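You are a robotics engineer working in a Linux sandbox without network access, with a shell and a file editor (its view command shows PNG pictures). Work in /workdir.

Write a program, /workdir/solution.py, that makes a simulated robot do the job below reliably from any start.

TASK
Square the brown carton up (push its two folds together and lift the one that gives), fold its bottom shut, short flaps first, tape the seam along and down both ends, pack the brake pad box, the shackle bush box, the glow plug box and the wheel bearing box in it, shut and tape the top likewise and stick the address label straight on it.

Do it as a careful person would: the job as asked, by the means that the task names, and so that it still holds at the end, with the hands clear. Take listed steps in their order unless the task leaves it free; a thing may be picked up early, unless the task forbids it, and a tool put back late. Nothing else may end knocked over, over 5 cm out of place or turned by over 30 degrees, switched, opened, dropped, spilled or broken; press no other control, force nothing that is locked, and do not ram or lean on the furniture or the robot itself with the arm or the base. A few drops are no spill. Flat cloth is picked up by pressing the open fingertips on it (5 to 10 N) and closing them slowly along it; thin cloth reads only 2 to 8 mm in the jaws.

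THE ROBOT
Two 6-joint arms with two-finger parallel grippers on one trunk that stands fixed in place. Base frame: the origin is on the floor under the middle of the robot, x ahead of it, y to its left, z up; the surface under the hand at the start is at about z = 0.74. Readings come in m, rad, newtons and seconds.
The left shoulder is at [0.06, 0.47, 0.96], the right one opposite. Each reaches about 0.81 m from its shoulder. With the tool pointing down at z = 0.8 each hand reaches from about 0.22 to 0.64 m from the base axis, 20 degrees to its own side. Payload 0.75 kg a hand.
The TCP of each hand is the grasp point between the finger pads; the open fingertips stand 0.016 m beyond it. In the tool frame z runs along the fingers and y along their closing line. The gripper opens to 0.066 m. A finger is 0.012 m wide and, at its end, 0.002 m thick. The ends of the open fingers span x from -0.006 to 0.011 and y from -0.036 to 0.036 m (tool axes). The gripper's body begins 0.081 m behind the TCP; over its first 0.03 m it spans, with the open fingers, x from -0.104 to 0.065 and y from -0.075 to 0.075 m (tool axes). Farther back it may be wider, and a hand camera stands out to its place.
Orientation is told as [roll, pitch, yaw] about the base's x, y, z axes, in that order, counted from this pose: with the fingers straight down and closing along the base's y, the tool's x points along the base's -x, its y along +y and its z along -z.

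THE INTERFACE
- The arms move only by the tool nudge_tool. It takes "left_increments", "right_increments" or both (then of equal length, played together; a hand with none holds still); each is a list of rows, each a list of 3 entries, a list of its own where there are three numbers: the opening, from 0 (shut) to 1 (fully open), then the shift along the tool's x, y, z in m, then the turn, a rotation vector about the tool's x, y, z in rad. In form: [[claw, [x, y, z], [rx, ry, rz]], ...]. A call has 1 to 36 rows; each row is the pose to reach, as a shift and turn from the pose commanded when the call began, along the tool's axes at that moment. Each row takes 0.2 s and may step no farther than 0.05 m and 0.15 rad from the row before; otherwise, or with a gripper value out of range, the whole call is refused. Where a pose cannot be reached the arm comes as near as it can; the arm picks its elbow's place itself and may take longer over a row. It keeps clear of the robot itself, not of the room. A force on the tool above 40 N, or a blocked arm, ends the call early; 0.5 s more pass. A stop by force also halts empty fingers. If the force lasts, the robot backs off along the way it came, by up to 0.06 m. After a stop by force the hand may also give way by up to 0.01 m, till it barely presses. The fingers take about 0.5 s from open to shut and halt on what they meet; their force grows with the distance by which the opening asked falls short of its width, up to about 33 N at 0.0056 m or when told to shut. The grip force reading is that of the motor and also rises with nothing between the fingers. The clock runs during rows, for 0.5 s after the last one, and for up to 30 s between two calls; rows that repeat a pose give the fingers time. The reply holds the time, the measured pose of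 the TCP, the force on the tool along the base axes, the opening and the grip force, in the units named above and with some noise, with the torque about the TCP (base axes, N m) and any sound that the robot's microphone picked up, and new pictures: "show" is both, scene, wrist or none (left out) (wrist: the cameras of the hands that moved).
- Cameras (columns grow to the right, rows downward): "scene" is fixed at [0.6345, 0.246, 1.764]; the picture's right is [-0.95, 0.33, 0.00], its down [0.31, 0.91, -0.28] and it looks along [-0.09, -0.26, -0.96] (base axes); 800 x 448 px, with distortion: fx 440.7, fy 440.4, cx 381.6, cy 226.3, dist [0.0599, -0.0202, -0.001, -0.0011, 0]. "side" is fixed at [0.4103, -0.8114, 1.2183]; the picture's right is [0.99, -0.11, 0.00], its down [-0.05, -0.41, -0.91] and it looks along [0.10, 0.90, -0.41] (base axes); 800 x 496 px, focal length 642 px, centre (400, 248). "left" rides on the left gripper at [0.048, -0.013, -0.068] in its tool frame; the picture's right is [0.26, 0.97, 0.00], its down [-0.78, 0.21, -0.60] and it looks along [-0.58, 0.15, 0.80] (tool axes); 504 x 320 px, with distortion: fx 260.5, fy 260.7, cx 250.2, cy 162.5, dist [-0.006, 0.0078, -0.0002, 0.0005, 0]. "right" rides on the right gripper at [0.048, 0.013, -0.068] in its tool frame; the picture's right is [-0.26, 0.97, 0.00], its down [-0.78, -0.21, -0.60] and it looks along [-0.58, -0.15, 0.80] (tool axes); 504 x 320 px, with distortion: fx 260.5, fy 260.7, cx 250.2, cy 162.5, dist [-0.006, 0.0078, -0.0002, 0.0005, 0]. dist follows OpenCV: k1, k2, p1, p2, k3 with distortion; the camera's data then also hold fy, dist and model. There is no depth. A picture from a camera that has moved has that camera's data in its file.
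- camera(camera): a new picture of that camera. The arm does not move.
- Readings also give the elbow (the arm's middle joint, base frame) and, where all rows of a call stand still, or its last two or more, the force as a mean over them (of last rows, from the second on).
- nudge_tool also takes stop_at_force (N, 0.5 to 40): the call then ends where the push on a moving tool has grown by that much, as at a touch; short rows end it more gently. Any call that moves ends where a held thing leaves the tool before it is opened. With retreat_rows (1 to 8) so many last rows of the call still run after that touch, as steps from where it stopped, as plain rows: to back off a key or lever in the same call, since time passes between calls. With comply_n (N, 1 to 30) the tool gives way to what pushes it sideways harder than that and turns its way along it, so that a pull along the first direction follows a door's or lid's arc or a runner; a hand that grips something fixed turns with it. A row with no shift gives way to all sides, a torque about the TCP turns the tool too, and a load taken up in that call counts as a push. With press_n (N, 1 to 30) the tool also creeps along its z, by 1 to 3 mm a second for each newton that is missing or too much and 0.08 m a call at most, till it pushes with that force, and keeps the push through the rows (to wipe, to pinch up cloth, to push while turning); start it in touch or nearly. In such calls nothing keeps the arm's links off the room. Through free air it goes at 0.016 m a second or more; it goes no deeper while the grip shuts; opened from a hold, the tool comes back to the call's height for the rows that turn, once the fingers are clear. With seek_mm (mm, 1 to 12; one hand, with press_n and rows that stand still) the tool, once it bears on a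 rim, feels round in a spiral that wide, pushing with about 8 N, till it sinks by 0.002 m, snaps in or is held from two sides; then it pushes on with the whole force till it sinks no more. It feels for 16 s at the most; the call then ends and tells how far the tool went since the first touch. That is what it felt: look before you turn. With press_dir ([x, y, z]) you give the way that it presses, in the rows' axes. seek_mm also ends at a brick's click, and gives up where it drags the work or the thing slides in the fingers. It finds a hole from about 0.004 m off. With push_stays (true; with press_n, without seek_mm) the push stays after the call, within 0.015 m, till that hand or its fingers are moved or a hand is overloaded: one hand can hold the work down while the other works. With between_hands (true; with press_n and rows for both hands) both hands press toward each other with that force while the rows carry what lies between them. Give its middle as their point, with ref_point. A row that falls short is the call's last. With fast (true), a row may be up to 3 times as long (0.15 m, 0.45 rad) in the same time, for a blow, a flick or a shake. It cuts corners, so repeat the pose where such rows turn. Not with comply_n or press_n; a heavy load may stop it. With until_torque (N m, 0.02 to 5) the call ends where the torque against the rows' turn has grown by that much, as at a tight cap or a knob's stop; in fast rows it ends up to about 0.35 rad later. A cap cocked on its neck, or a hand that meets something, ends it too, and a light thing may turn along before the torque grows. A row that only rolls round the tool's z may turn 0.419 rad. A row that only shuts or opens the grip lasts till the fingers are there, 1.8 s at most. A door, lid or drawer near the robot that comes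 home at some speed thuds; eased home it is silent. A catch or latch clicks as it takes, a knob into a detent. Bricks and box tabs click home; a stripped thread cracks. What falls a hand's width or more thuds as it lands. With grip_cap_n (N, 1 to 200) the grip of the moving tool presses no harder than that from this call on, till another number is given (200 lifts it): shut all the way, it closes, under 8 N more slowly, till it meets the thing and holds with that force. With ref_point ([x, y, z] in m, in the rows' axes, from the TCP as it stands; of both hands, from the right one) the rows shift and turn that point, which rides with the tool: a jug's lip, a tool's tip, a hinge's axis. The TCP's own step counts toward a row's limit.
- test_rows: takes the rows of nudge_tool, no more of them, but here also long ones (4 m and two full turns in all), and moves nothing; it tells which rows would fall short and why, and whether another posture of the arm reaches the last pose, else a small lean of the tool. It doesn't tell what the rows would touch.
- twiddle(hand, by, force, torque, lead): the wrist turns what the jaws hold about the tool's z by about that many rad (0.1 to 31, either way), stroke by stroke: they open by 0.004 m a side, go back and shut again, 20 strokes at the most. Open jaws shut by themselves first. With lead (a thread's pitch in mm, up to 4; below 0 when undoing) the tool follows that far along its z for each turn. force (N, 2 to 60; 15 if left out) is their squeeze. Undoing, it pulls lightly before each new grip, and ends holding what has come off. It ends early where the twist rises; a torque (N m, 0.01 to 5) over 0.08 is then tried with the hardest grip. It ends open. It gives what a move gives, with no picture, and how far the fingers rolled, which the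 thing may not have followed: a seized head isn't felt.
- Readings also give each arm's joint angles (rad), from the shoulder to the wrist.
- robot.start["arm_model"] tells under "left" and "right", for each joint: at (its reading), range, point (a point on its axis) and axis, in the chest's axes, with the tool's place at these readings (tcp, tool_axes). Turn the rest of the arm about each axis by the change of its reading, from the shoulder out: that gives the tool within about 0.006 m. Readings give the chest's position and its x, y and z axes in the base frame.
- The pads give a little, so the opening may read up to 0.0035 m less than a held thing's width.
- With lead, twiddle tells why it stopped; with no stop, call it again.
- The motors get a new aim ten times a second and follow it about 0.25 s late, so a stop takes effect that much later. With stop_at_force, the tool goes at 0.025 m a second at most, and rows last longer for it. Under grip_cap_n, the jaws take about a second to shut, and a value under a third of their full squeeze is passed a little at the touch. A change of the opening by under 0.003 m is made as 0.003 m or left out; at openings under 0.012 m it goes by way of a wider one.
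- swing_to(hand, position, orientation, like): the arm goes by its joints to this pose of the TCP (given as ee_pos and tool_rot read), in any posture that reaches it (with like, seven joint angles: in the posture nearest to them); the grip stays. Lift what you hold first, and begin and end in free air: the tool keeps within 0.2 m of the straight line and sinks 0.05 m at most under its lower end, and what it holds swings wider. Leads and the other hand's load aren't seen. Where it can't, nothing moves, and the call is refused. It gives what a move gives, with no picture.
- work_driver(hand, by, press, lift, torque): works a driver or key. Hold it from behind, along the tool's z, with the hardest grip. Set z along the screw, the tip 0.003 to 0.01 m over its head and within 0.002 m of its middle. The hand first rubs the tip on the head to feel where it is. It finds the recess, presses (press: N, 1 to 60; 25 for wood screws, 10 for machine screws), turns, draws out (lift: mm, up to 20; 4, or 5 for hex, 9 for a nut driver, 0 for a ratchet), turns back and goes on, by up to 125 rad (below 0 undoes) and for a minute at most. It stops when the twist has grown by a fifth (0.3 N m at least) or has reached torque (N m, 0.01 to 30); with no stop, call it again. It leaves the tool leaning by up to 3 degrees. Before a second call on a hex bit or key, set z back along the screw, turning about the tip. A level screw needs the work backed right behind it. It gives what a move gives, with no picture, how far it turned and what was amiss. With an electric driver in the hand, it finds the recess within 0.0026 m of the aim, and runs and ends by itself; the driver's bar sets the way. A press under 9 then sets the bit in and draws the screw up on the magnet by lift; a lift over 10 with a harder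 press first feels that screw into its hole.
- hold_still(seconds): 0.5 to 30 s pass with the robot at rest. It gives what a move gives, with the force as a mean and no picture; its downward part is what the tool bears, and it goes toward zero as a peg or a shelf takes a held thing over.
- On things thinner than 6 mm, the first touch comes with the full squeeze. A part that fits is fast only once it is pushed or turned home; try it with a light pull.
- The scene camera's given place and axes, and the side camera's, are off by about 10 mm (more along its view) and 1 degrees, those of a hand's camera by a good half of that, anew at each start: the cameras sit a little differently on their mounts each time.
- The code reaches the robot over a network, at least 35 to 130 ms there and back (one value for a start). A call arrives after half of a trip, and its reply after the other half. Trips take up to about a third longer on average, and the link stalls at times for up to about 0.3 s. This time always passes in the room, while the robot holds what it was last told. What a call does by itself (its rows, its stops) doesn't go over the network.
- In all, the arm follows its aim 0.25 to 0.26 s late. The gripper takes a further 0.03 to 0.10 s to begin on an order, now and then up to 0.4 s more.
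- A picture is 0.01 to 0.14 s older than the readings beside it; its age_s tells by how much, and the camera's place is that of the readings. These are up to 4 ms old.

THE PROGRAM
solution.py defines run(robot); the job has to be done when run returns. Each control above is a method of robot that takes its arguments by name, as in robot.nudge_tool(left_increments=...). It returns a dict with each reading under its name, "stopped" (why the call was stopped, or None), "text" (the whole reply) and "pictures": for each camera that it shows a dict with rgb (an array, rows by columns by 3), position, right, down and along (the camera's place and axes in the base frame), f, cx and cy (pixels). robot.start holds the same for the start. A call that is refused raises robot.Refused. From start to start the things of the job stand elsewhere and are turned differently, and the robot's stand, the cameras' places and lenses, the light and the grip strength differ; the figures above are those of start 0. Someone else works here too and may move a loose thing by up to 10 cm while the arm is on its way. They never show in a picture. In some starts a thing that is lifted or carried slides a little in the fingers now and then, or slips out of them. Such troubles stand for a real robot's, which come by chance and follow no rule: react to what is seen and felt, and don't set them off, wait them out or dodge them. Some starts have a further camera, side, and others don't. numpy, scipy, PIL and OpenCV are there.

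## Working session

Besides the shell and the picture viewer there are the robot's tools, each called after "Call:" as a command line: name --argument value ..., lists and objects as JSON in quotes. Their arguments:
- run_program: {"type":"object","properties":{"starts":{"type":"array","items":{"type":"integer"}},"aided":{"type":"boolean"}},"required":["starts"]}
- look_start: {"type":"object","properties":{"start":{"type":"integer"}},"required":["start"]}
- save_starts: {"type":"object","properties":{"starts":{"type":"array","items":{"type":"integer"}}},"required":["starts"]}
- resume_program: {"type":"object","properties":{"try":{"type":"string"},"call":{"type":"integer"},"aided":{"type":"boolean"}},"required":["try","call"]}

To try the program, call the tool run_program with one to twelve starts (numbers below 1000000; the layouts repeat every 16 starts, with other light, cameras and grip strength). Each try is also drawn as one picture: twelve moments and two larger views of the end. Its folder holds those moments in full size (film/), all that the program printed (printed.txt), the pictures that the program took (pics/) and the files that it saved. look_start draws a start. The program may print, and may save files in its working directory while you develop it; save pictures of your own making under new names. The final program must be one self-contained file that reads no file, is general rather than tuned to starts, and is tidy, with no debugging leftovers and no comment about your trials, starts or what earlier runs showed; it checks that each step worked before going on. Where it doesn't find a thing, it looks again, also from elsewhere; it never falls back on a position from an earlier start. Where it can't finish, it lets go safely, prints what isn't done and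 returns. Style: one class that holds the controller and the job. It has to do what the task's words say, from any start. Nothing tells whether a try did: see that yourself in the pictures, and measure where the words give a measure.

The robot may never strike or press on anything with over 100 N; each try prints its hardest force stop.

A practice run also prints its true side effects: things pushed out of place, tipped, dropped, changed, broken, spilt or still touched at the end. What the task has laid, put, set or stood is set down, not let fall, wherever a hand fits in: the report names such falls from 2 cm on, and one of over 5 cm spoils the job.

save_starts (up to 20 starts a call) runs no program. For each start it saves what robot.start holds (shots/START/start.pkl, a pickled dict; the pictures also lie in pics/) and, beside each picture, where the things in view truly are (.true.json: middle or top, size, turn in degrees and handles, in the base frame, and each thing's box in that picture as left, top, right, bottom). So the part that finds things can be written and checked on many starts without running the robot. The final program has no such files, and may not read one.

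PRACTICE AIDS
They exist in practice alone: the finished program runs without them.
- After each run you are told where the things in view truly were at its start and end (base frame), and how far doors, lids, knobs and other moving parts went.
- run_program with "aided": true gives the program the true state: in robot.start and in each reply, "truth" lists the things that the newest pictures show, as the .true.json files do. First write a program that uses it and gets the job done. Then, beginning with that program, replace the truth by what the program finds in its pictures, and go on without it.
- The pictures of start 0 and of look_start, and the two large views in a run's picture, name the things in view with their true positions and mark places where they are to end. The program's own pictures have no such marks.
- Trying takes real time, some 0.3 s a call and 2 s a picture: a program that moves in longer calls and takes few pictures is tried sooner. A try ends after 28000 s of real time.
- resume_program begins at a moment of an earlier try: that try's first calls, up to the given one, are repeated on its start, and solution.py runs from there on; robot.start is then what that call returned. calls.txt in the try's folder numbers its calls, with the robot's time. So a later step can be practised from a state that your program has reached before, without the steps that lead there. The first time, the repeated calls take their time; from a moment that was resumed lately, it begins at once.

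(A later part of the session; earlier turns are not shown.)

```bash
cd /workdir; cat src/40_control.py
```

```text
class CartonJob:
    """The controller of both arms and the job that they do. A step that fails raises RuntimeError."""

    def __init__(self, robot):
        self.robot = robot
        self.reply = robot.start
        self.cameras = [name for name in CAMERAS if name in robot.start["pictures"]]
        self.errors = {name: np.zeros(12) for name in CAMERAS}
        self.posture = {h: self.joints(h) for h in HANDS}
        self.aim = {h: goal(*self.pose(h), grip=1.0) for h in HANDS}
        self.command = dict(self.aim)
        self.direction = {h: np.zeros(6) for h in HANDS}
        self.load = {h: None for h in HANDS}
        self.adrift = set()  # hands whose commanded pose is known only roughly
        self.heard = ""

    # ---- Readings

    def call(self, name, **arguments):
        reply = getattr(self.robot, name)(**arguments)
        self.reply = {**self.reply, **reply}
        self.heard += " ".join(line for line in reply["text"].split("\n") if "heard" in line)
        return reply

    def read_pose(self, hand):
        turn = Rotation.from_euler("xyz", self.reply[hand + "_tool_rot"]).as_matrix()
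        return np.array(self.reply[hand + "_ee_pos"]), turn @ DOWN

    def joints(self, hand):
        """The joint angles as they are read."""
        coarse = np.delete(self.reply[hand + "_joint angles"], 2)
        fine = nearest_posture(hand, *self.read_pose(hand), coarse)
        return fine if fine is not None and np.abs(fine - coarse).max() < 0.01 else coarse

    def pose(self, hand):
        """Where the tool truly is."""
        return forward(hand, self.joints(hand) + self.errors[hand][:6])

    def where(self, hand, point=TIP):
        p, R = self.pose(hand)
        return p + R @ point

    def opening(self, hand):
        return self.reply[hand + "_opening"]

    # ---- Motion

    def lead(self, hand, q, force, grip):
        """The pose to command so that the arm truly stands at q and pushes with `force`."""
        self.direction[hand] = np.clip(self.direction[hand] + (q - self.posture[hand]) / 0.003, -1, 1)
        self.posture[hand] = q
        moment, load = ZERO, self.load[hand]
        if load:
            R = forward(hand, q)[1]
            moment = np.cross(R @ load.point, force) + np.cross(R @ load.middle, load.weight * Z)
            force = force + load.weight * Z
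        lead = yielding(hand, q, self.direction[hand], force, moment)
        return goal(*forward(hand, q - self.errors[hand][:6] + lead), grip)

    def swing(self, hand, q):
        """Goes to a posture by the joints, which also makes the commanded pose known again."""
        grip = self.aim[hand].grip
        command = self.lead(hand, q, ZERO, grip)
        self.call("swing_to", hand=hand, position=command.p.tolist(), like=np.insert(q, 2, 0).tolist(),
                  orientation=Rotation.from_matrix(command.R @ DOWN).as_euler("xyz").tolist())
        self.command[hand], self.aim[hand] = command, goal(*forward(hand, q), grip)
        self.adrift.discard(hand)

    def recover(self, hand, known):
        """Takes up the place where a stop has left the arm; `known` if that is the commanded pose now."""
        q = self.joints(hand) + self.errors[hand][:6]
        grip = self.command[hand].grip
        self.posture[hand], self.direction[hand] = q, np.zeros(6)
        self.aim[hand], self.command[hand] = goal(*self.pose(hand), grip), goal(*self.read_pose(hand), grip)
        self.adrift.add(hand)
        if not known:
            with suppress(self.robot.Refused):
                self.swing(hand, q)

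    def play(self, commands, hold, **options):
        """Sends commanded poses, the same number for each hand, in as few calls as may be."""
        rows, last = [], {h: self.command[h] for h in commands}
        for poses in zip(*commands.values()):
            target = dict(zip(commands, poses))
            count = max(steps(last[h], target[h], 0.049, 0.148) for h in target)
            rows += [{h: blend(last[h], target[h], (i + 1) / count) for h in target} for i in range(count)]
            last = target
        rows += [last] * hold
        while rows:
            count = 1
            while count < min(36, len(rows)) and all(
                    np.linalg.norm(rotvec(self.command[h].R.T @ w.R)) < 2.9 for h, w in rows[count].items()):
                count += 1
            for h in commands:
                base = self.command[h]
                options[h + "_increments"] = [[float(row[h].grip), (base.R.T @ (row[h].p - base.p)).tolist(),
                                               rotvec(base.R.T @ row[h].R).tolist()] for row in rows[:count]]
            reply = self.call("nudge_tool", **options)
            self.command.update(rows[count - 1])
            if reply["stopped"] or "out of reach" in reply["text"]:
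                for h in HANDS if reply["stopped"] else commands:
                    self.recover(h, "measured one" in reply["text"])
                raise RuntimeError("a move ended early: " + str(reply["stopped"] or "out of reach"))
            rows = rows[count:]

    def move(self, ways, step=0.03, turn=0.12, hold=0, **options):
        """Moves hands in step along straight lines through their waypoints."""
        aim, posture, path = dict(self.aim), dict(self.posture), {h: [] for h in ways}
        for points in zip(*ways.values()):
            count = max(steps(aim[h], w, step, turn) for h, w in zip(ways, points))
            for h, w in zip(ways, points):
                w = shifted(w, ZERO, aim[h].grip if w.grip is None else w.grip, w.force)
                for i in range(count):
                    on = blend(aim[h], w, (i + 1) / count)
                    posture[h] = nearest_posture(h, on.p, on.R, posture[h])
                    if posture[h] is None:
                        raise RuntimeError(f"the {h} hand cannot reach {on.p.round(2)}")
                    path[h].append((posture[h], on.force, on.grip))
                aim[h] = w
        self.aim = aim
        self.play({h: [self.lead(h, *row) for row in path[h]] for h in ways}, hold, **options)

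    def go(self, hand, *way, **options):
        self.move({hand: way}, **options)

    def grip(self, hand, opening, hold=3, **options):
        self.go(hand, shifted(self.aim[hand], ZERO, opening, self.aim[hand].force), hold=hold, **options)

    def travel(self, postures_wanted, grips=None, hold=0):
        """Moves hands through free air, straight in their joints."""
        for h, q in postures_wanted.items():
            if h in self.adrift:
                with suppress(self.robot.Refused):
                    self.swing(h, self.posture[h])
            if q[4] * self.posture[h][4] < 0:
                self.swing(h, q)
        start = dict(self.posture)
        count = 1 + int(max(np.abs(q - start[h]).max() for h, q in postures_wanted.items()) / 0.1)
        commands = {}
        for h, q in postures_wanted.items():
            self.aim[h] = goal(*forward(h, q), (grips or {}).get(h, self.aim[h].grip))
            commands[h] = [self.lead(h, on, ZERO, self.aim[h].grip) for on in np.linspace(start[h], q, count + 1)[1:]]
        self.play(commands, hold)

    def plan(self, hand, way):
        return best_posture(hand, way, self.errors[hand][:6])

    def easiest(self, hand, ways):
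        """The first of the ways that a hand can go with ease, else the best."""
        return max(ways, key=lambda way: min(self.plan(hand, way)[1], 0.06))

    def begin(self, ways):
        """Travels to the first waypoints, in postures that serve for the whole ways."""
        firsts = {h: self.plan(h, way) for h, way in ways.items()}
        for h, (_, least) in firsts.items():
            if least < 0:
                raise RuntimeError(f"the {h} hand cannot go the way from {ways[h][0].p.round(2)}")
        self.travel({h: q for h, (q, _) in firsts.items()}, {h: way[0].grip for h, way in ways.items()})

    def park(self, *hands):
        """Takes hands up beside the work, where their cameras look at it."""
        rest = {h: goal(SPOT + [-0.02, 0.31 * SIDE[h], 0.34], tool(Z, SIDE[h] * Y)) for h in hands or HANDS}
        self.travel({h: postures(h, w.p, w.R)[0] for h, w in rest.items()}, {h: 1.0 for h in rest}, hold=1)

    # ---- Pictures

    def view(self, name, picture):
        U, _, V = np.linalg.svd(np.column_stack([picture["right"], picture["down"], picture["along"]]))
        K = np.array([[picture["f"], 0, picture["cx"]], [0, picture.get("fy", picture["f"]), picture["cy"]], [0, 0, 1]])
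        view = SimpleNamespace(name=name, rgb=picture["rgb"], K=K, dist=np.array(picture.get("dist", np.zeros(5))),
                               position=np.array(picture["position"]), axes=U @ V)
        if name in HANDS:
            p, R = self.read_pose(name)
            view.joints, view.mount = self.joints(name), (R.T @ (view.position - p), R.T @ view.axes)
        view.arms = {h: self.joints(h) for h in HANDS}
        view.pose = camera_pose(view, self.errors[name])
        return view

    def look(self, *names):
        names = [name for name in names or CAMERAS if name in self.cameras]
        return [self.view(name, self.call("camera", camera=name)["pictures"][name]) for name in names]

    def calibrate(self):
        """Looks round the table and works the errors of the joints and cameras out from the pictures."""
        views = [self.view(name, picture) for name, picture in self.robot.start["pictures"].items()]
        for h in HANDS:
            self.swing(h, self.posture[h])
        for left, right in zip(SURVEY["left"], SURVEY["right"]):
            self.travel({"left": np.array(left), "right": np.array(right)}, hold=1)
            views += self.look(*HANDS)
        self.park()
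        views += self.look(*HANDS)
        masks = {}
        for h in HANDS:
            fingers = np.percentile([v.rgb.max(2) for v in views if v.name == h], 75, axis=0) < 60
            masks[h] = cv2.erode((~fingers).astype(np.uint8), np.ones((9, 9)))
        self.errors, misses = adjust(views, *tracks(views, masks))
        if np.median(misses) > 1:
            raise RuntimeError("the pictures do not agree with each other")
        for v in views:
            v.pose = camera_pose(v, self.errors[v.name])
        for h in HANDS:
            self.posture[h] = self.posture[h] + self.errors[h][:6]
            self.aim[h] = goal(*forward(h, self.posture[h]), 1.0)
        return views
```

```bash
cd /workdir; cat src/60_square.py src/62_flaps.py src/64_tape.py
```

```text
    # ---- Squaring up

    def pushing_place(self, flat):
        """Where the flat carton has room and its folds can be pushed together hard; and how hard that is."""
        def lever(centre, yaw):
            return max(abs((centre - SHOULDER[h]) @ rot_z(yaw) @ X) for h in HANDS)

        def cost(centre, yaw):
            hands = [goal(centre + 0.192 * out, tool(slant(out, lean), -out), by=NAIL)
                     for out, lean in ((rot_z(yaw) @ Y, 15), (rot_z(yaw) @ -Y, -4))]
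            room = clearance(np.vstack([footprint(centre, yaw, 0.25, 0.372)] + [w.p + hand_points(0) @ w.R.T for w in hands]), blocks)
            moved = np.linalg.norm(centre - flat.centre) + 0.2 * abs(yaw - flat.yaw)
            return max(lever(centre, yaw), 0.36) + 4 * max(0.005 - room, 0) + 0.2 * moved

        blocks = self.surroundings()
        centre, yaw = min(((at_height([x, flat.centre[1] + y], TABLE), rad(yaw)) for x, y, yaw in product(
            np.arange(self.edge + 0.08, 0.46, 0.015), np.arange(-0.04, 0.041, 0.01), range(-12, 21, 4))), key=lambda pose: cost(*pose))
        return SimpleNamespace(centre=centre, yaw=yaw, push=min(25, SHOULDER_TORQUE / lever(centre, yaw)))

    def open_flat(self, flat, place):
        """Pushes the two folds together, lifts the right one and bends the carton past square."""
        def nail(hand, point, yaw, lean, force=ZERO):
            camera = -SIDE[hand] * rot_z(np.clip(yaw, rad(-15), rad(8 if hand == "left" else 45))) @ Y
            R = tool(slant(SIDE[hand] * rot_z(yaw) @ Y, lean), camera)
            return within_reach(hand, goal(point, R, 0, force, NAIL), NAIL, 0.05)

        def left_lean(lying):
            return 6 if lying is flat else 15  # which brings the nail to the seam between the two layers

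        def at_fold(hand, lying, offset, gap, height=0.0, push=0, press=0):
            v, u, _ = rot_z(lying.yaw).T
            point = lying.centre + offset * v + (0.186 + gap) * SIDE[hand] * u + height * Z
            return nail(hand, point, lying.yaw, left_lean(lying) if hand == "left" else -4, -push * SIDE[hand] * u - press * Z)

        def awkward(hand, offset):
            w, blocks = at_fold(hand, flat, offset, 0.011), self.surroundings()
            points = w.p + hand_points(0) @ w.R.T
            crowded = max(0.004 - clearance(points, blocks), 0) + max(0.02 - clearance(points, blocks[-1:]), 0)
            return abs(offset) + 10 * crowded + 0.3 * abs(w.R[:, 2] @ rot_z(flat.yaw) @ X) + (self.plan(hand, [w])[1] < 0.01)

        def folds(lying, *stage):
            return {h: [at_fold(h, lying, offsets[h], *stage)] for h in HANDS}

        def seat(lying, gap):
            """Sets both nails on the table beside the folds; the right one then pushes the carton up to the left one."""
            u = rot_z(lying.yaw) @ Y
            self.move(folds(lying, gap, 0, 0, 3), step=0.012, hold=1)
            self.move({"left": [nail("left", self.where("left", NAIL), lying.yaw, left_lean(lying), -6 * u - 4 * Z)],
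                       "right": [nail("right", self.where("right", NAIL) + 2 * gap * u + 0.001 * Z, lying.yaw, -4, 6 * u)]},
                      step=0.01, hold=2)

        def gap():
            return np.linalg.norm(self.where("left", NAIL) - self.where("right", NAIL))

        offsets = {h: min((0, -0.015, 0.015, -0.03, 0.03), key=lambda offset: awkward(h, offset)) for h in HANDS}
        self.begin({h: [at_fold(h, flat, offsets[h], 0.011, height) for height in (0.12, 0.02)] for h in HANDS})
        self.move(folds(flat, 0.011, 0.02))
        seat(flat, 0.011)
        lying = self.pushing_place(flat)
        self.move(folds(flat, 0, 0.008, 7), step=0.006)
        self.move(folds(lying, 0, 0.008, 7), step=0.01)
        self.move(folds(lying, 0, 0.005, 3))
        self.move(folds(lying, 0.006, 0.005))
        seat(lying, 0.006)
        self.peek()
        (v, u, _), left, right = rot_z(lying.yaw).T, self.where("left", NAIL), self.where("right", NAIL)
        pivot = right + 0.15 * u
        span, aside = (left - pivot) @ u, (left - pivot) @ v
        target = at_height(place - 0.11 * Y + offsets["right"] * X, pivot[2])

        def both(shear, push, left_lean, right_lean, rock=0, moved=0, clear=0):
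            yaw, foot = lying.yaw * (1 - moved), pivot + moved * (target - pivot)
            across, along, _ = rot_z(yaw).T
            a = at_height(foot, left[2]) + span * slant(along, 90 - rock) + aside * across
            b = foot + 0.15 * slant(-along, 90 - shear + rock) - 0.005 * Z - clear * along
            press = np.interp(shear, [50, 70], [4, 0]) * (push > 0)
            return (nail("left", a, yaw, left_lean, push * unit(b - a) - press * Z),
                    nail("right", b, yaw, right_lean, push * unit(a - b)))

        def do(*stages, step=0.012):
            self.move(dict(zip(HANDS, zip(*[both(*stage) for stage in stages]))), step=step, hold=1)
            self.peek()

        do((3, 10, 15, -4), (14, 10, 15, -4))
        flat_gap = gap()
        do((14, 18, 15, -4), (14, lying.push, 15, -4), (14, lying.push, 15, -4), (14, 12, 15, -4))
        do((22, 8, 15, -3), (30, 6, 15, -3), (40, 4, 15, -3))
        if gap() > flat_gap - 0.005:
            do((20, 5, 15, -4), (2, 5, 15, -4), (2, 0, 15, -4, 0, 0, 0.01))
            raise RuntimeError("the fold did not give")
        do((50, 3, 17, -3), (58, 2, 20, -3))
        do((70, 2, 22, -2, 6, 0.1), (85, 2, 26, 0, 18, 0.3), (100, 2, 32, 2, 30, 0.6),
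           (115, 2, 38, 5, 40, 0.85), (138, 2, 44, 12, 50, 1))
        self.call("hold_still", seconds=8)
        do((120, 1, 38, 6, 38, 1), (110, 1, 30, 2, 22, 1), (105, 1, 26, 0, 8, 1), (102, 0, 24, 0, 0, 1))
        do((102, 0, 24, 0, 0, 1, 0.055), step=0.008)
        self.move({"left": [shifted(self.aim["left"], 0.015 * Y), shifted(self.aim["left"], 0.04 * Y + 0.20 * Z)],
                   "right": [self.aim["right"], shifted(self.aim["right"], 0.10 * Z - 0.02 * Y)]})

    def stand_up(self, tube, place):
        """Takes the lying carton by its upper bottom flap and stands it on its top flaps."""
        def held(tip, grip=0, lift=0.012, depth=0.008):
            share = min(tip / 85, 1)
            A = rot_z(tube.yaw * (1 - share)) @ rot_y(rad(tip))
            middle = at_height(tube.centre + share * (place - tube.centre),
                               TABLE + lift + (HEIGHT / 2 + FLAP) * np.sin(rad(tip)) + SHORT / 2 * np.cos(rad(tip)))
            R = tool(slant(-X, 82), -Y)
            point = middle + A @ (np.array([-0.10, 0, 0.0755]) - depth * R[:, 2]) + 0.012 * share * X
            return within_reach("right", goal(point, A @ R, grip))

        front = held(0, 1, 0, 0.063)
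        reach = [shifted(front, 0.06 * Z), shifted(front, -0.012 * Z), held(0, 1, 0)]
        carry = [held(tip) for tip in (15, 30, 45, 60, 75)] + [held(90, lift=0.008), held(90, lift=-0.002)]
        self.begin({"right": reach + carry})
        self.go("right", *reach, step=0.02)
        self.grip("right", 0)
        self.peek()
        self.go("right", *carry, step=0.02, turn=0.08, hold=1)
        self.let_go("right", 0.5, 0.05 * Z)

    def let_go(self, hand, opening, away):
        self.grip(hand, opening, hold=2)
        self.go(hand, within_reach(hand, shifted(self.aim[hand], away)))

    def peek(self):
        pass

    # ---- Flaps

    def fold_pair(self, carton, half, height, spread, end, push):
        """Folds the flaps on the left and on the right inward together, each with a shut hand."""
        axes = rot_z(wrap(carton.yaw, np.pi / 2))

        def both(angle, gap=0.0, force=push, radius=0.055):
            poses = []
            for h in HANDS:
                out = SIDE[h] * axes[:, 1]
                R, normal = tool(slant(out, 47), -out), slant(out, 90 - angle)
                point = at_height(carton.centre, height) + half * out + radius * slant(-out, angle)
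                poses.append(goal(point + normal * (0.002 + gap + TIP[0] * abs(normal @ R[:, 0])), R, 0,
                                  -force * normal, TIP))
            return poses

        before = [both(0, spread + 0.04, 0, 0.11), both(0, spread + 0.02, 0, 0.055 - spread / 3)]
        fold = [both(angle, 0, push * angle / end) for angle in np.linspace(0, end, 6)]
        self.begin(dict(zip(HANDS, zip(*before, *fold))))
        self.move(dict(zip(HANDS, zip(*before))))
        self.move(dict(zip(HANDS, zip(*fold))), step=0.012, hold=1)
        self.peek()
        self.move(dict(zip(HANDS, zip(both(75, 0, 2), both(55, 0, 1), both(45, 0.04, 0)))), step=0.02)

    def crease(self, hand, hinge, out, camera, lean):
        """Squeezes a half folded flap against the inside of its wall, so that it stays down."""
        def astride(inward, height, grip, lean=0):
            R = tool(slant(out, lean) + 0.3 * camera, camera)
            return within_reach(hand, goal(hinge - inward * out + height * Z - 0.018 * camera, R, grip, by=TIP))

        down = [astride(0.008, 0.10, 1, lean), astride(0.012, 0.02, 1, lean / 2), astride(0.012, -0.032, 1)]
        self.begin({hand: down})
        self.go(hand, *down, step=0.015)
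        for grip in (0.6, 0.3, 0.2):
            with suppress(RuntimeError):  # the yielding flap is taken for a thing that slips out
                self.go(hand, astride(0.033 * grip - 0.003, -0.032, grip), step=0.005, hold=1)
        self.peek()
        self.go(hand, astride(0.025, -0.032, 0.9), astride(0.02, 0.02, 0.9, lean / 2), astride(0.01, 0.10, 0.9, lean))

    def turn_standing(self, carton, yaw, place):
        """Takes the upturned carton by a long flap, and turns and moves it."""
        first, last = (wrap(angle + np.pi / 4) - np.pi / 4 for angle in (carton.yaw, yaw))

        def held(share, lift=0.008, grip=0):
            along = rot_z(first + share * (last - first)) @ X
            middle = carton.centre + share * (place - carton.centre)
            return goal(at_height(middle, 0.974 + lift) + SHORT / 2 * np.cross(along, Z), tool(Z, -along), grip)

        reach = [within_reach("right", held(0, 0.06, 0.7)), held(0, 0, 0.7)]
        carry = [held(share) for share in np.linspace(0, 1, 5)] + [held(1, -0.002)]
        self.begin({"right": reach + carry})
        self.go("right", *reach)
        self.grip("right", 0)
        self.go("right", *carry, step=0.02, turn=0.08, hold=1)
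        self.let_go("right", 0.5, 0.05 * Z)


    def fold_short_top(self, carton, out):
        """Pushes a short top flap over with one finger of the open right hand, then creases it."""
        hinge, camera = at_height(carton.centre, RIM - 0.0055) + LONG / 2 * out, np.cross(Z, out) * np.sign(-out[0])

        def astride(inward, height, grip):
            return goal(hinge - inward * out + height * Z, tool(Z, camera), grip, by=TIP)

        reach = [within_reach("right", astride(-0.055, 0.11, 0.5)), within_reach("right", astride(-0.04, 0.05, 0.5))]
        fold = [within_reach("right", astride(-0.02, 0.045, 0.7)), astride(0.005, 0.03, 1), astride(0.012, 0.01, 1), astride(0.012, -0.032, 1)]
        self.begin({"right": reach + fold})
        self.go("right", *reach)
        self.go("right", *fold, step=0.012)
        self.peek()
        for grip in (0.6, 0.3, 0.2):
            with suppress(RuntimeError):  # the yielding flap is taken for a thing that slips out
                self.go("right", astride(0.033 * grip - 0.003, -0.032, grip), step=0.005, hold=1)
        self.peek()
        self.go("right", astride(0.025, -0.032, 0.9), astride(0.02, 0.02, 0.9), within_reach("right", astride(0.01, 0.10, 0.9)))

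    # ---- Taping

    def hold_flaps(self, carton, top):
        """Presses both long flaps shut with the open left hand, from the near end."""
        def pressing(turn, height, force):
            point = at_height(carton.centre, top + height) - 0.01 * rot_z(carton.yaw) @ X
            return goal(point, tool(slant(rot_z(rad(turn)) @ -X, 46), Z), 1, -force * Z, TIP)

        way = self.easiest("left", [[within_reach("left", pressing(turn, 0.09, 0)), pressing(turn, 0.03, 4),
                                     pressing(turn, 0.002, 18)] for turn in (-22, -26, -30, -34)])
        self.begin({"left": way})
        self.go("left", *way, step=0.012, hold=1)

    def hold_side(self, carton, top):
        """Moves the left hand out of the tape's way, onto the left flap."""
        e, n, _ = rot_z(carton.yaw).T
        R = tool(slant(n, 52), Z)

        def pressing(out, height, force):
            return goal(at_height(carton.centre, top + height) + out * n, R, 0, -force * Z, TIP)

        self.go("left", shifted(self.aim["left"], 0.035 * Z - 0.02 * e))
        self.go("left", shifted(self.aim["left"], 0.1 * n, 0))
        way = [pressing(0.08, 0.035, 0), pressing(0.058, 0.008, 0), pressing(0.058, 0.003, 18)]
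        self.begin({"left": way})
        self.go("left", *way, step=0.012)

    def gun_arc(self, gun):
        """From the grasp of the lying gun to where it hangs clear, its nose staying on the table meanwhile."""
        for turn in rad([0, 2, -2, 4, -4, 6, -6, 8, -8, 10, -10]):  # the last joint cannot point the camera outward
            nose = at_height(gun.centre, TABLE) + rot_z(gun.yaw) @ (0.041 * X + 0.207 * rot_z(turn) @ X)
            ways = [(rot_z(gun.yaw + turn * (1 + share)) @ X, 82 - 55 * share) for share in np.linspace(0, 1, 7)]
            arc = [goal(nose + 0.209 * slant(-along, angle), tool(Z, along), 0) for along, angle in ways]
            arc += [shifted(arc[-1], 0.04 * Z), shifted(arc[-1], 0.17 * Z - 0.1 * ways[-1][0])]
            q, least = self.plan("right", arc)
            if least > 0.05 and q[4] > 0:
                return arc
        raise RuntimeError("the tape gun lies out of reach")

    def take_gun(self, gun):
        """Lifts the gun in a light grip, so that it tips until its handle rests on the palm."""
        arc = self.gun_arc(gun)
        way = [shifted(arc[0], 0.08 * Z, 0.75), shifted(arc[0], ZERO, 0.75)]
        self.begin({"right": way + arc})
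        self.go("right", *way, step=0.015, hold=1)
        self.grip("right", 0, hold=5, grip_cap_n=13)
        self.load["right"] = SimpleNamespace(weight=3, point=ZERO, middle=ZERO)
        self.go("right", *arc[1:-1], step=0.018, hold=1)
        self.grip("right", 0, hold=2, grip_cap_n=200)
        self.go("right", arc[-1])

    def put_gun_back(self, gun):
        arc = self.gun_arc(gun)[::-1]
        self.begin({"right": arc})
        self.go("right", arc[1])
        self.go("right", arc[2], step=0.012, grip_cap_n=13)
        self.load["right"] = None
        self.go("right", *arc[3:], step=0.015, hold=1)
        self.grip("right", 0.75, grip_cap_n=200)
        self.go("right", shifted(self.aim["right"], 0.12 * Z))

    def gun_goal(self, roller, e, lean, force=ZERO):
        """The waypoint that holds the gun's roller at a point, the gun leaning back from the way `e`."""
        down, ahead = -slant(-e, lean), slant(e, 90 - lean)
        R = np.column_stack([down, ahead, np.cross(down, ahead)]) @ self.gun.axes.T
        return goal(roller, R, 0, force, self.gun.roller)

    def run_tape(self, carton, top):
        e, n, _ = rot_z(carton.yaw).T
        end = LONG / 2 + 0.0135

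        def at(along, height, lean, pull=0, down=0, aside=0):
            roller = at_height(carton.centre, top + 0.012 + height) + along * e + aside * n
            return self.gun_goal(roller, e, lean, -pull * e - down * Z)

        def do(*stages, step=0.008):
            self.go("right", *[at(*stage) for stage in stages], step=step, turn=0.06, hold=1)
            self.peek()

        approach = [at(end - 0.04, 0.0, 15, aside=-0.24), at(end + 0.02, -0.04, 2, aside=-0.13), at(end + 0.015, -0.054, -5)]
        self.begin({"right": approach + [at(0, 0, 16), at(-end, -0.058, 50)]})
        self.go("right", *approach, step=0.02, turn=0.08, hold=1)
        self.peek()
        do((end, -0.054, -5, 8))
        do((end, -0.035, -3, 8, -1), (end, -0.012, 0, 7, -2), (end - 0.002, 0.008, 4, 4, -2))
        do((end - 0.02, 0.014, 8, 2, 0), (end - 0.04, 0.008, 12, 2, 1), (end - 0.045, 0, 12, 2, 10))
        do((end - 0.07, 0, 14, 2, 10))
        self.hold_side(carton, top)
        do((0.02, 0, 16, 2, 10), (-0.04, 0, 20, 2, 10), (-end + 0.01, 0, 44, 1, 10))
        do((-end - 0.012, 0.002, 47, 1, 3), (-end - 0.032, 0, 50, 1, 0))
        do((-end - 0.022, -0.024, 55, 0, 1), (-end - 0.008, -0.034, 56, 0, 1), (-end, -0.035, 56, -7, 1))
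        do((-end, -0.054, 56, -7, 2))
        do((-end, -0.054, 42, -7, 2))
        do((-end, -0.054, 32, -7, 2))
        do((-end - 0.045, -0.054, 32), (-end - 0.05, 0.02, 22))
```

```bash
cd /workdir; cat src/66_flip.py src/70_pack.py src/80_label.py src/90_job.py
```

```text
    # ---- Turning over

    def flip_goal(self, hand, centre, height, yaw, roll, lean, gap=0.0, push=17):
        """The waypoint that sets a hand's fingertips on a long wall of the rolling carton."""
        out, up = SIDE[hand] * rot_z(yaw) @ Y, rot_z(yaw) @ rot_y(rad(roll)) @ Z
        point = at_height(centre, height) + out * (SHORT / 2 + 0.0015 + gap + TIP[0] * abs(np.sin(rad(lean))))
        return goal(point, tool(out * np.cos(rad(lean)) + up * np.sin(rad(lean)), up), float(hand == "right"), -push * out, TIP)

    def flip(self, carton, place):
        """Lifts the carton between both hands and rolls it upright: the right drives, the left is the pivot."""
        def both(centre, height, yaw, roll, lean, *press):
            return (self.flip_goal("left", centre, height, yaw, 0, 50, *press),
                    self.flip_goal("right", centre, height, yaw, roll, lean, *press))

        def do(stages, **options):
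            self.move(dict(zip(HANDS, zip(*stages))), **options)

        c, yaw = carton.centre, carton.yaw
        reach = [both(c, 0.953, yaw, 0, 40, 0.05, 0), both(c, 0.856, yaw, 0, 40, 0.02, 0), both(c, 0.856, yaw, 0, 40, 0.004, 0)]
        slide = [both(c, 0.856, yaw, 0, 40, 0, 6), both(place, 0.856, 0, 0, 40, 0, 6), both(place, 0.856, 0, 0, 40, 0.008, 0)]
        take = [both(place, 0.853, 0, 0, 12, 0.008, 0), both(place, 0.853, 0, 0, 12)]
        lift = [both(place, 0.876, 0, 0, 11), both(place, 0.93, 0, 0, 5)]
        roll = [both(place, 0.93, 0, -angle, lean) for angle, lean in ((60, 0), (120, 0), (180, -5))]
        lower = [both(place, height, 0, -180, -12) for height in (0.83, 0.818, 0.810, 0.803, 0.796)]
        self.begin(dict(zip(HANDS, zip(*reach, *slide, *take, *lift, *roll, *lower))))
        do(reach)
        do(slide, step=0.008)
        do(take, step=0.005, hold=2)
        do(lift, step=0.012, turn=0.03)
        self.peek()
        do(roll, turn=0.06)
        self.peek()
        for stage in lower:
            do([stage], step=0.007, turn=0.015)
            if min(self.pose(h)[0][2] - self.aim[h].p[2] for h in HANDS) > 0.003:
                break
        self.peek()
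        height = self.where("right")[2]
        do([both(place, height, 0, -180, -12, 0.004, 0), both(place, height + 0.01, 0, -180, -25, 0.02, 0),
            both(place, 0.95, 0, -180, -30, 0.05, 0)])

    def spread(self, carton):
        """Bends the long top flaps out, so that they stay out of the way."""
        def both(angle, push=0, radius=0.057):
            poses = []
            for h in HANDS:
                out = SIDE[h] * rot_z(carton.yaw) @ Y
                normal = slant(out, 90 - angle)
                point = at_height(carton.centre, 0.845) + SHORT / 2 * out + radius * slant(-out, angle) - 0.004 * normal
                poses.append(within_reach(h, goal(point, tool(slant(out, 25), -out), 0, push * normal, TIP)))
            return poses

        inside = [both(12, 0, 0.11), both(25)]
        bend = [both(0, 2), both(-25, 4), both(-50, 5), both(-75, 5), both(-90, 5), both(-105, 5)]
        leave = [both(-80), both(-55), both(-35), both(-25, 0, 0.12)]
        self.begin(dict(zip(HANDS, zip(*inside, *bend, *leave))))
        self.move(dict(zip(HANDS, zip(*inside))))
        self.move(dict(zip(HANDS, zip(*bend))), step=0.012, hold=3)
        self.peek()
        self.move(dict(zip(HANDS, zip(*leave))), step=0.02)

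    def drag(self, carton, place, yaw):
        """Slides the open carton sideways, with the open right hand against the inside of a long wall."""
        side = np.sign(place[1] - carton.centre[1])

        def inside(centre, yaw, height, gap=0.0):
            wall = side * rot_z(yaw) @ Y
            return goal(at_height(centre, height) + (0.074 - gap) * wall, tool(slant(-wall, 8), wall), 1, by=NAIL)

        down = [inside(carton.centre, carton.yaw, 0.95, 0.04), inside(carton.centre, carton.yaw, 0.81, 0.015)]
        slide = [inside(carton.centre, carton.yaw, 0.81), inside(place, yaw, 0.81)]
        up = [inside(place, yaw, 0.81, 0.02), inside(place, yaw, 0.95, 0.04)]
        self.begin({"right": down + slide + up})
        self.go("right", *down)
        self.go("right", *slide, step=0.012, hold=1)
        self.go("right", *up)

    # ---- Packing

    def grasps(self, hand, box, blocks, most_lean, most_depth):
        """Ways to take a lying box from above that keep clear of the blocks, the best first."""
        options = []
        for across in (0, 1):
            length, width, height = box.size[1 - across], box.size[across], box.size[2]
            for side, pitch, roll, offset, depth, play in product(
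                    (1, -1), (0, 10, -10, 20, -20, 30, -30, 40, -40), (0, 8, -8, 16, -16, 24, -24),
                    (0, 0.012, -0.012, 0.024, -0.024), (most_depth, 0.012), (0.022, 0.011)):
                if width < OPENING - 0.008 and abs(offset) < length / 2 - 0.015 and np.hypot(pitch, roll) <= most_lean:
                    cost = abs(pitch) / 15 + abs(roll) / 6 + abs(offset) / 0.01 - depth / 0.008 - play / 0.011
                    options.append((cost, across, side, pitch, roll, offset, min(depth, height - 0.004), play))
        for _, across, side, pitch, roll, offset, depth, play in sorted(options):
            along = side * box.axes[:, 1 - across]
            level = tool(slant(along, pitch), along)
            R, width = spin(rad(roll) * along) @ level, box.size[across] / np.cos(rad(roll)) + play
            point = box.centre + offset * along + (box.size[2] / 2 - depth) * Z
            grasp = goal(point, R, min(1, width / OPENING), by=TIP)
            if not postures(hand, grasp.p, R):
                continue
            grasp.p += max(0, TABLE + 0.002 - (grasp.p + hand_points(width) @ R.T)[:, 2].min()) * Z
            way = [shifted(grasp, (0.04 + box.size[2]) * unit(Z - R[:, 2])), grasp]
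            if hand_clearance(way, blocks) > 0.003 and self.plan(hand, way)[1] > 0.05:
                held = goal(point, level, by=TIP)
                yield SimpleNamespace(hand=hand, way=way, width=box.size[across],
                                      box=block(level.T @ (box.centre - held.p), level.T @ box.axes, box.size))

    def holding(self, grasp, box, lift=0.0, grip=0):
        """The waypoint that brings the grasped box to where `box` lies."""
        return goal(box.centre + lift * Z, box.axes @ grasp.box.axes.T, grip, by=grasp.box.centre)

    def plan_packing(self, name, box, blocks):
        """The right hand's grasp that takes a box into its slot, and that slot."""
        along, height = SLOTS[name]
        axes = rot_z(self.carton.yaw)
        centre = at_height(self.carton.centre, FLOOR + height + box.size[2] / 2) + along * axes[:, 0]
        for grasp in self.grasps("right", box, blocks, 10, 0.016):
            for quarters in range(4):
                slot = block(centre, axes @ rot_z(quarters * np.pi / 2), box.size)
                way = [self.holding(grasp, slot, 0.1), self.holding(grasp, slot)]
                if abs(way[1].R[:, 1] @ axes[:, 0]) > 0.9 and way[1].R[1, 0] * grasp.way[1].R[1, 0] > 0 and self.plan("right", way)[1] > 0.05:
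                    return grasp, slot
        return None

    def plan_relay(self, name, box, blocks):
        """A grasp of either hand that takes a box to a free place from which the right hand can pack it, and that place."""
        places = [block([x, y, TABLE + box.size[2] / 2], rot_z(rad(yaw)), box.size)
                  for x, y, yaw in sorted(product(np.arange(0.29, 0.5, 0.03), np.arange(-0.07, 0.06, 0.02), (90, 60, 120, 30, 150, 0)),
                                          key=lambda p: np.hypot(p[0] - 0.35, p[1] - 0.01) + abs(p[2] - 90) / 1000)]
        outlines = [footprint(place.centre, np.arctan2(*place.axes[1::-1, 0]), *box.size[:2]) for place in places]
        free = (place for place, outline in zip(places, outlines)
                if outline[:, 0].min() > self.edge + 0.005 and clearance(outline, blocks) > 0.015)
        places = list(islice((place for place in free if self.plan_packing(name, place, blocks)), 12))
        for hand in HANDS:
            for grasp in islice(self.grasps(hand, box, blocks, 45, 0.024), 60):
                for place, half in product(places, (0, 1)):
                    place = block(place.centre, place.axes @ rot_z(half * np.pi), box.size)
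                    way = [self.holding(grasp, place, lift, grasp.width / OPENING + 0.14) for lift in (0.07, 0)]
                    if self.plan(hand, way)[1] > 0.05 and hand_clearance(way, blocks) > 0.006:
                        return grasp, place
        raise RuntimeError(f"the {name} is out of reach")

    def pick(self, grasp, height):
        """Takes a box and lifts it."""
        hand = grasp.hand
        self.go(hand, *grasp.way, step=0.015, hold=1)
        self.grip(hand, 0)
        self.peek()
        above = within_reach(hand, shifted(grasp.way[0], (height - grasp.way[0].p[2]) * Z, 0))
        self.go(hand, shifted(grasp.way[0], ZERO, 0), above, step=0.02)

    def set_down(self, grasp, place, height):
        hand, down = grasp.hand, self.holding(grasp, place)
        above = within_reach(hand, shifted(down, (height - down.p[2]) * Z))
        self.begin({hand: [above, down]})
        self.go(hand, shifted(down, 0.02 * Z), step=0.02)
        self.go(hand, shifted(down, -0.001 * Z), step=0.008, hold=1)
        self.peek()
        self.grip(hand, min(1, (self.opening(hand) + 0.009) / OPENING), hold=2)
        self.go(hand, shifted(self.aim[hand], 0.03 * Z), shifted(above, ZERO, self.aim[hand].grip), step=0.02)

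    def move_box(self, name):
        """Takes a box one stage on: into the carton if the right hand reaches it, else to where it does."""
        box = self.find_boxes()[name]
        blocks = self.surroundings(name) + open_carton_blocks(self.carton)
        packing = self.plan_packing(name, box, blocks)
        grasp, place = packing or self.plan_relay(name, box, blocks)
        height = 0.96 if packing else 0.9
        self.begin({grasp.hand: [within_reach(grasp.hand, shifted(grasp.way[0], (height - grasp.way[0].p[2]) * Z))] + grasp.way})
        self.pick(grasp, height)
        self.set_down(grasp, place, height)
        self.park(grasp.hand)
        self.moved(name, place, bool(packing))
        return bool(packing)

    # ---- Labelling

    def pinching(self, point, along, pitch, grip):
        """The waypoint that points the left hand along the label and down, one finger above the other."""
        return goal(point, tool(slant(-along, 90 - pitch), np.cross(Z, along)), grip, by=TIP)

    def take_label(self, label):
        """Lifts the overhanging end with the lower finger, shuts the upper one on it and peels the label off."""
        along = rot_z(label.yaw) @ X

        def lower_tip(inward, height, grip):
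            point = label.centre + (inward - LABEL[0] / 2) * along + height * Z
            return self.pinching(point + grip * OPENING / 2 * slant(along, pitch), along, pitch, grip)

        for pitch in range(40, 66, 5):
            way = [lower_tip(-0.008, 0.09, 0.7), lower_tip(-0.008, 0, 0.7), lower_tip(-0.004, -0.016, 0.7), lower_tip(0.013, -0.016, 0.7)]
            if hand_clearance(way + [lower_tip(0.014, 0.008, 0)], self.surroundings()[-1:]) > 0.012:
                break
        self.begin({"left": way})
        self.go("left", *way, step=0.012, hold=1)
        self.peek()
        self.go("left", lower_tip(0.013, 0.001, 0.7), step=0.004, hold=1)
        self.peek()
        self.go("left", *[lower_tip(0.014, 0.008 - 0.01 * grip, grip) for grip in np.linspace(0.65, 0, 12)], hold=2)
        self.peek()
        self.go("left", lower_tip(0.02, 0.03, 0), lower_tip(0.04, 0.07, 0), lower_tip(0.05, 0.16, 0), step=0.008)
        self.peek()

    def stick_label(self, carton):
        """Lays the label on the left flap from its far end on, and dabs it down with the right hand."""
        e, n, _ = rot_z(carton.yaw).T
        middle = at_height(carton.centre, RIM + 0.001) + 0.035 * n
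        far, free = middle + LABEL[0] / 2 * e, LABEL[0] - 0.015

        def held(slope, lift=0.0, grip=0, back=0.0):
            return self.pinching(far + free * slant(-e, 90 - slope) + lift * Z - back * e, e, 32, grip)

        def over(along, height, aside=0.0, force=0):
            return goal(middle + along * e + aside * n + height * Z, tool(slant(-n, 20), -e), 0, -force * Z, TIP)

        def dabs(places):
            return [over(along, height, aside, force) for along, aside in places
                    for height, force in ((0.012, 0), (0, 6), (0.012, 0))]

        self.begin({"left": [held(45, 0.05), held(6)]})
        self.go("left", held(45, 0.015))
        self.go("left", held(45), held(25), held(6), step=0.006, hold=1)
        self.peek()
        self.begin({"right": [over(0.045, 0.08), over(0.045, 0), over(-0.05, 0)]})
        self.go("right", *dabs([(0.045, 0), (0.022, 0), (0, 0)])[:-1], step=0.01, hold=1)
        self.grip("left", 0.25, hold=2)
        self.go("left", held(6, 0.004, 0.25, 0.03), step=0.006)
        self.go("left", held(6, 0.06, 0.25, 0.04), shifted(held(6, 0.1, 0.25, 0.02), 0.2 * Y))
        self.go("right", over(0, 0.012), *dabs([(-0.022, 0), (-0.046, 0)] + [(along, -0.025) for along in (-0.045, -0.015, 0.015, 0.045)]
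                                                + [(along, 0.025) for along in (0.045, 0.015, -0.015, -0.045)]), step=0.012)
        self.go("right", over(-0.045, 0.08, 0.025))

    # ---- The job

    def surroundings(self, but=None):
        """What stands near the work, as blocks."""
        axes = rot_z(self.label.yaw)
        feeder = block(at_height(self.label.centre, TABLE) + 0.014 * axes[:, 0], axes, [0.142, 0.12, 0.152])
        platform = block([0, 0, 0.79], np.eye(3), [0.36, 1.2, 0.08])
        return [box for name, box in self.boxes.items() if name != but] + gun_blocks(self.gun_rest) + [feeder, platform]

    def roomiest(self, places, points):
        """The first place where `points(place)` keep well clear of the surroundings, else the best one."""
        blocks = self.surroundings()
        return max(places, key=lambda place: min(clearance(points(place), blocks), 0.02))

    def choose_spot(self):
        ahead = np.clip(self.edge + 0.1 - SPOT[0], 0, 0.01)
        self.spot = self.roomiest([SPOT + [ahead, 0.6 * ahead - aside, 0] for aside in (0, 0.01, 0.02)], lambda place: np.vstack(
            [footprint(place, yaw, LONG, SHORT) for yaw in (np.pi / 2, np.pi / 4, SKEW)]))

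    def square_up(self):
        def room(place):
            w = goal(place + 0.115 * Y, tool(slant(Y, 24), -Y), by=NAIL)
            return np.vstack([footprint(place, 0, 0.25, LONG), w.p + hand_points(0) @ w.R.T])

        place = self.roomiest([np.array([0.455, y, TABLE]) for y in (-0.13, -0.145, -0.16, -0.175)], room)
        self.open_flat(self.find_flat(), place)
        self.park()
        self.stand_up(self.find_tube(place), self.spot)
        self.park()

    def shut_bottom(self):
        carton = self.find_carton("upturned", self.spot, np.pi / 2)
        self.fold_pair(carton, LONG / 2, 0.912, 0, 100, 4)
        self.park()
        carton = self.find_carton("upturned", self.spot, np.pi / 2)
        for h, lean in (("left", 20), ("right", 10)):
            out = SIDE[h] * rot_z(wrap(carton.yaw, np.pi / 2)) @ Y
            self.crease(h, at_height(carton.centre, 0.912) + LONG / 2 * out, out, SIDE[h] * np.cross(Z, out), lean)
            self.park(h)
        self.turn_standing(self.find_carton("upturned", self.spot, np.pi / 2), SKEW, self.spot)
        self.park()

    def tape(self, state, hinge, spread):
        self.fold_pair(self.find_carton(state, self.spot, SKEW), SHORT / 2, hinge, spread, 90, 6)
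        self.park()
        carton = self.find_carton(state, self.spot, SKEW)
        self.hold_flaps(carton, hinge + 0.002)
        self.gun_rest = self.find_gun()
        self.take_gun(self.gun_rest)
        self.find_held_gun()
        self.run_tape(carton, hinge + 0.002)
        self.put_gun_back(self.gun_rest)
        self.go("left", shifted(self.aim["left"], 0.06 * Z + 0.04 * Y))
        self.park()

    def turn_over(self):
        def room(place):
            low = [self.flip_goal("right", place, *pose) for pose in ((0.853, 0, 0, 12, 0.008), (0.803, 0, -180, -12))]
            low.append(self.flip_goal("left", place, 0.803, 0, 0, 50, 0.02))
            return np.vstack([footprint(place, 0, LONG + 0.04, SHORT)] + [w.p + hand_points(OPENING * w.grip) @ w.R.T for w in low])

        place = self.roomiest([np.array([self.spot[0], y, TABLE]) for y in (-0.12, -0.13, -0.11, -0.14, -0.1, -0.15, -0.09, -0.16, -0.08)], room)
        self.flip(self.find_carton("upturned", self.spot, SKEW), place)
        self.park()
        self.spread(self.find_carton("upright", place, 0))
        self.park()
        place = self.roomiest([np.array([self.spot[0], y, TABLE]) for y in (-0.24, -0.22, -0.2, -0.18)],
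                              lambda place: footprint(place, 0, LONG, SHORT + 0.02))
        self.drag(self.find_carton("upright", self.carton.centre, 0), place, 0)
        self.park()
        self.find_carton("upright", place, 0)

    def pack(self):
        for name in BOXES:
            if not any(self.move_box(name) for _ in range(3)):
                raise RuntimeError(f"the {name} did not get into the carton")

    def shut_top(self):
        self.drag(self.find_carton("upright", self.carton.centre, 0), self.spot, SKEW)
        self.park()
        carton = self.find_carton("upright", self.spot, SKEW)
        for end in (1, -1):
            self.fold_short_top(carton, end * rot_z(carton.yaw) @ X)
        self.park()

    def put_label(self):
        label = self.find_label()
        self.take_label(label)
        self.stick_label(self.find_carton("upright", self.spot, SKEW))
        self.park()

    def steps(self):
        return [("square the carton up", self.square_up), ("fold the bottom's short flaps", self.shut_bottom),
                ("shut and tape the bottom", lambda: self.tape("upturned", 0.9165, 0)),
                ("turn the carton over", self.turn_over), ("pack the boxes", self.pack),
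                ("fold the top's short flaps", self.shut_top), ("shut and tape the top", lambda: self.tape("upright", RIM, 0.06)),
                ("stick the label on", self.put_label)]
```

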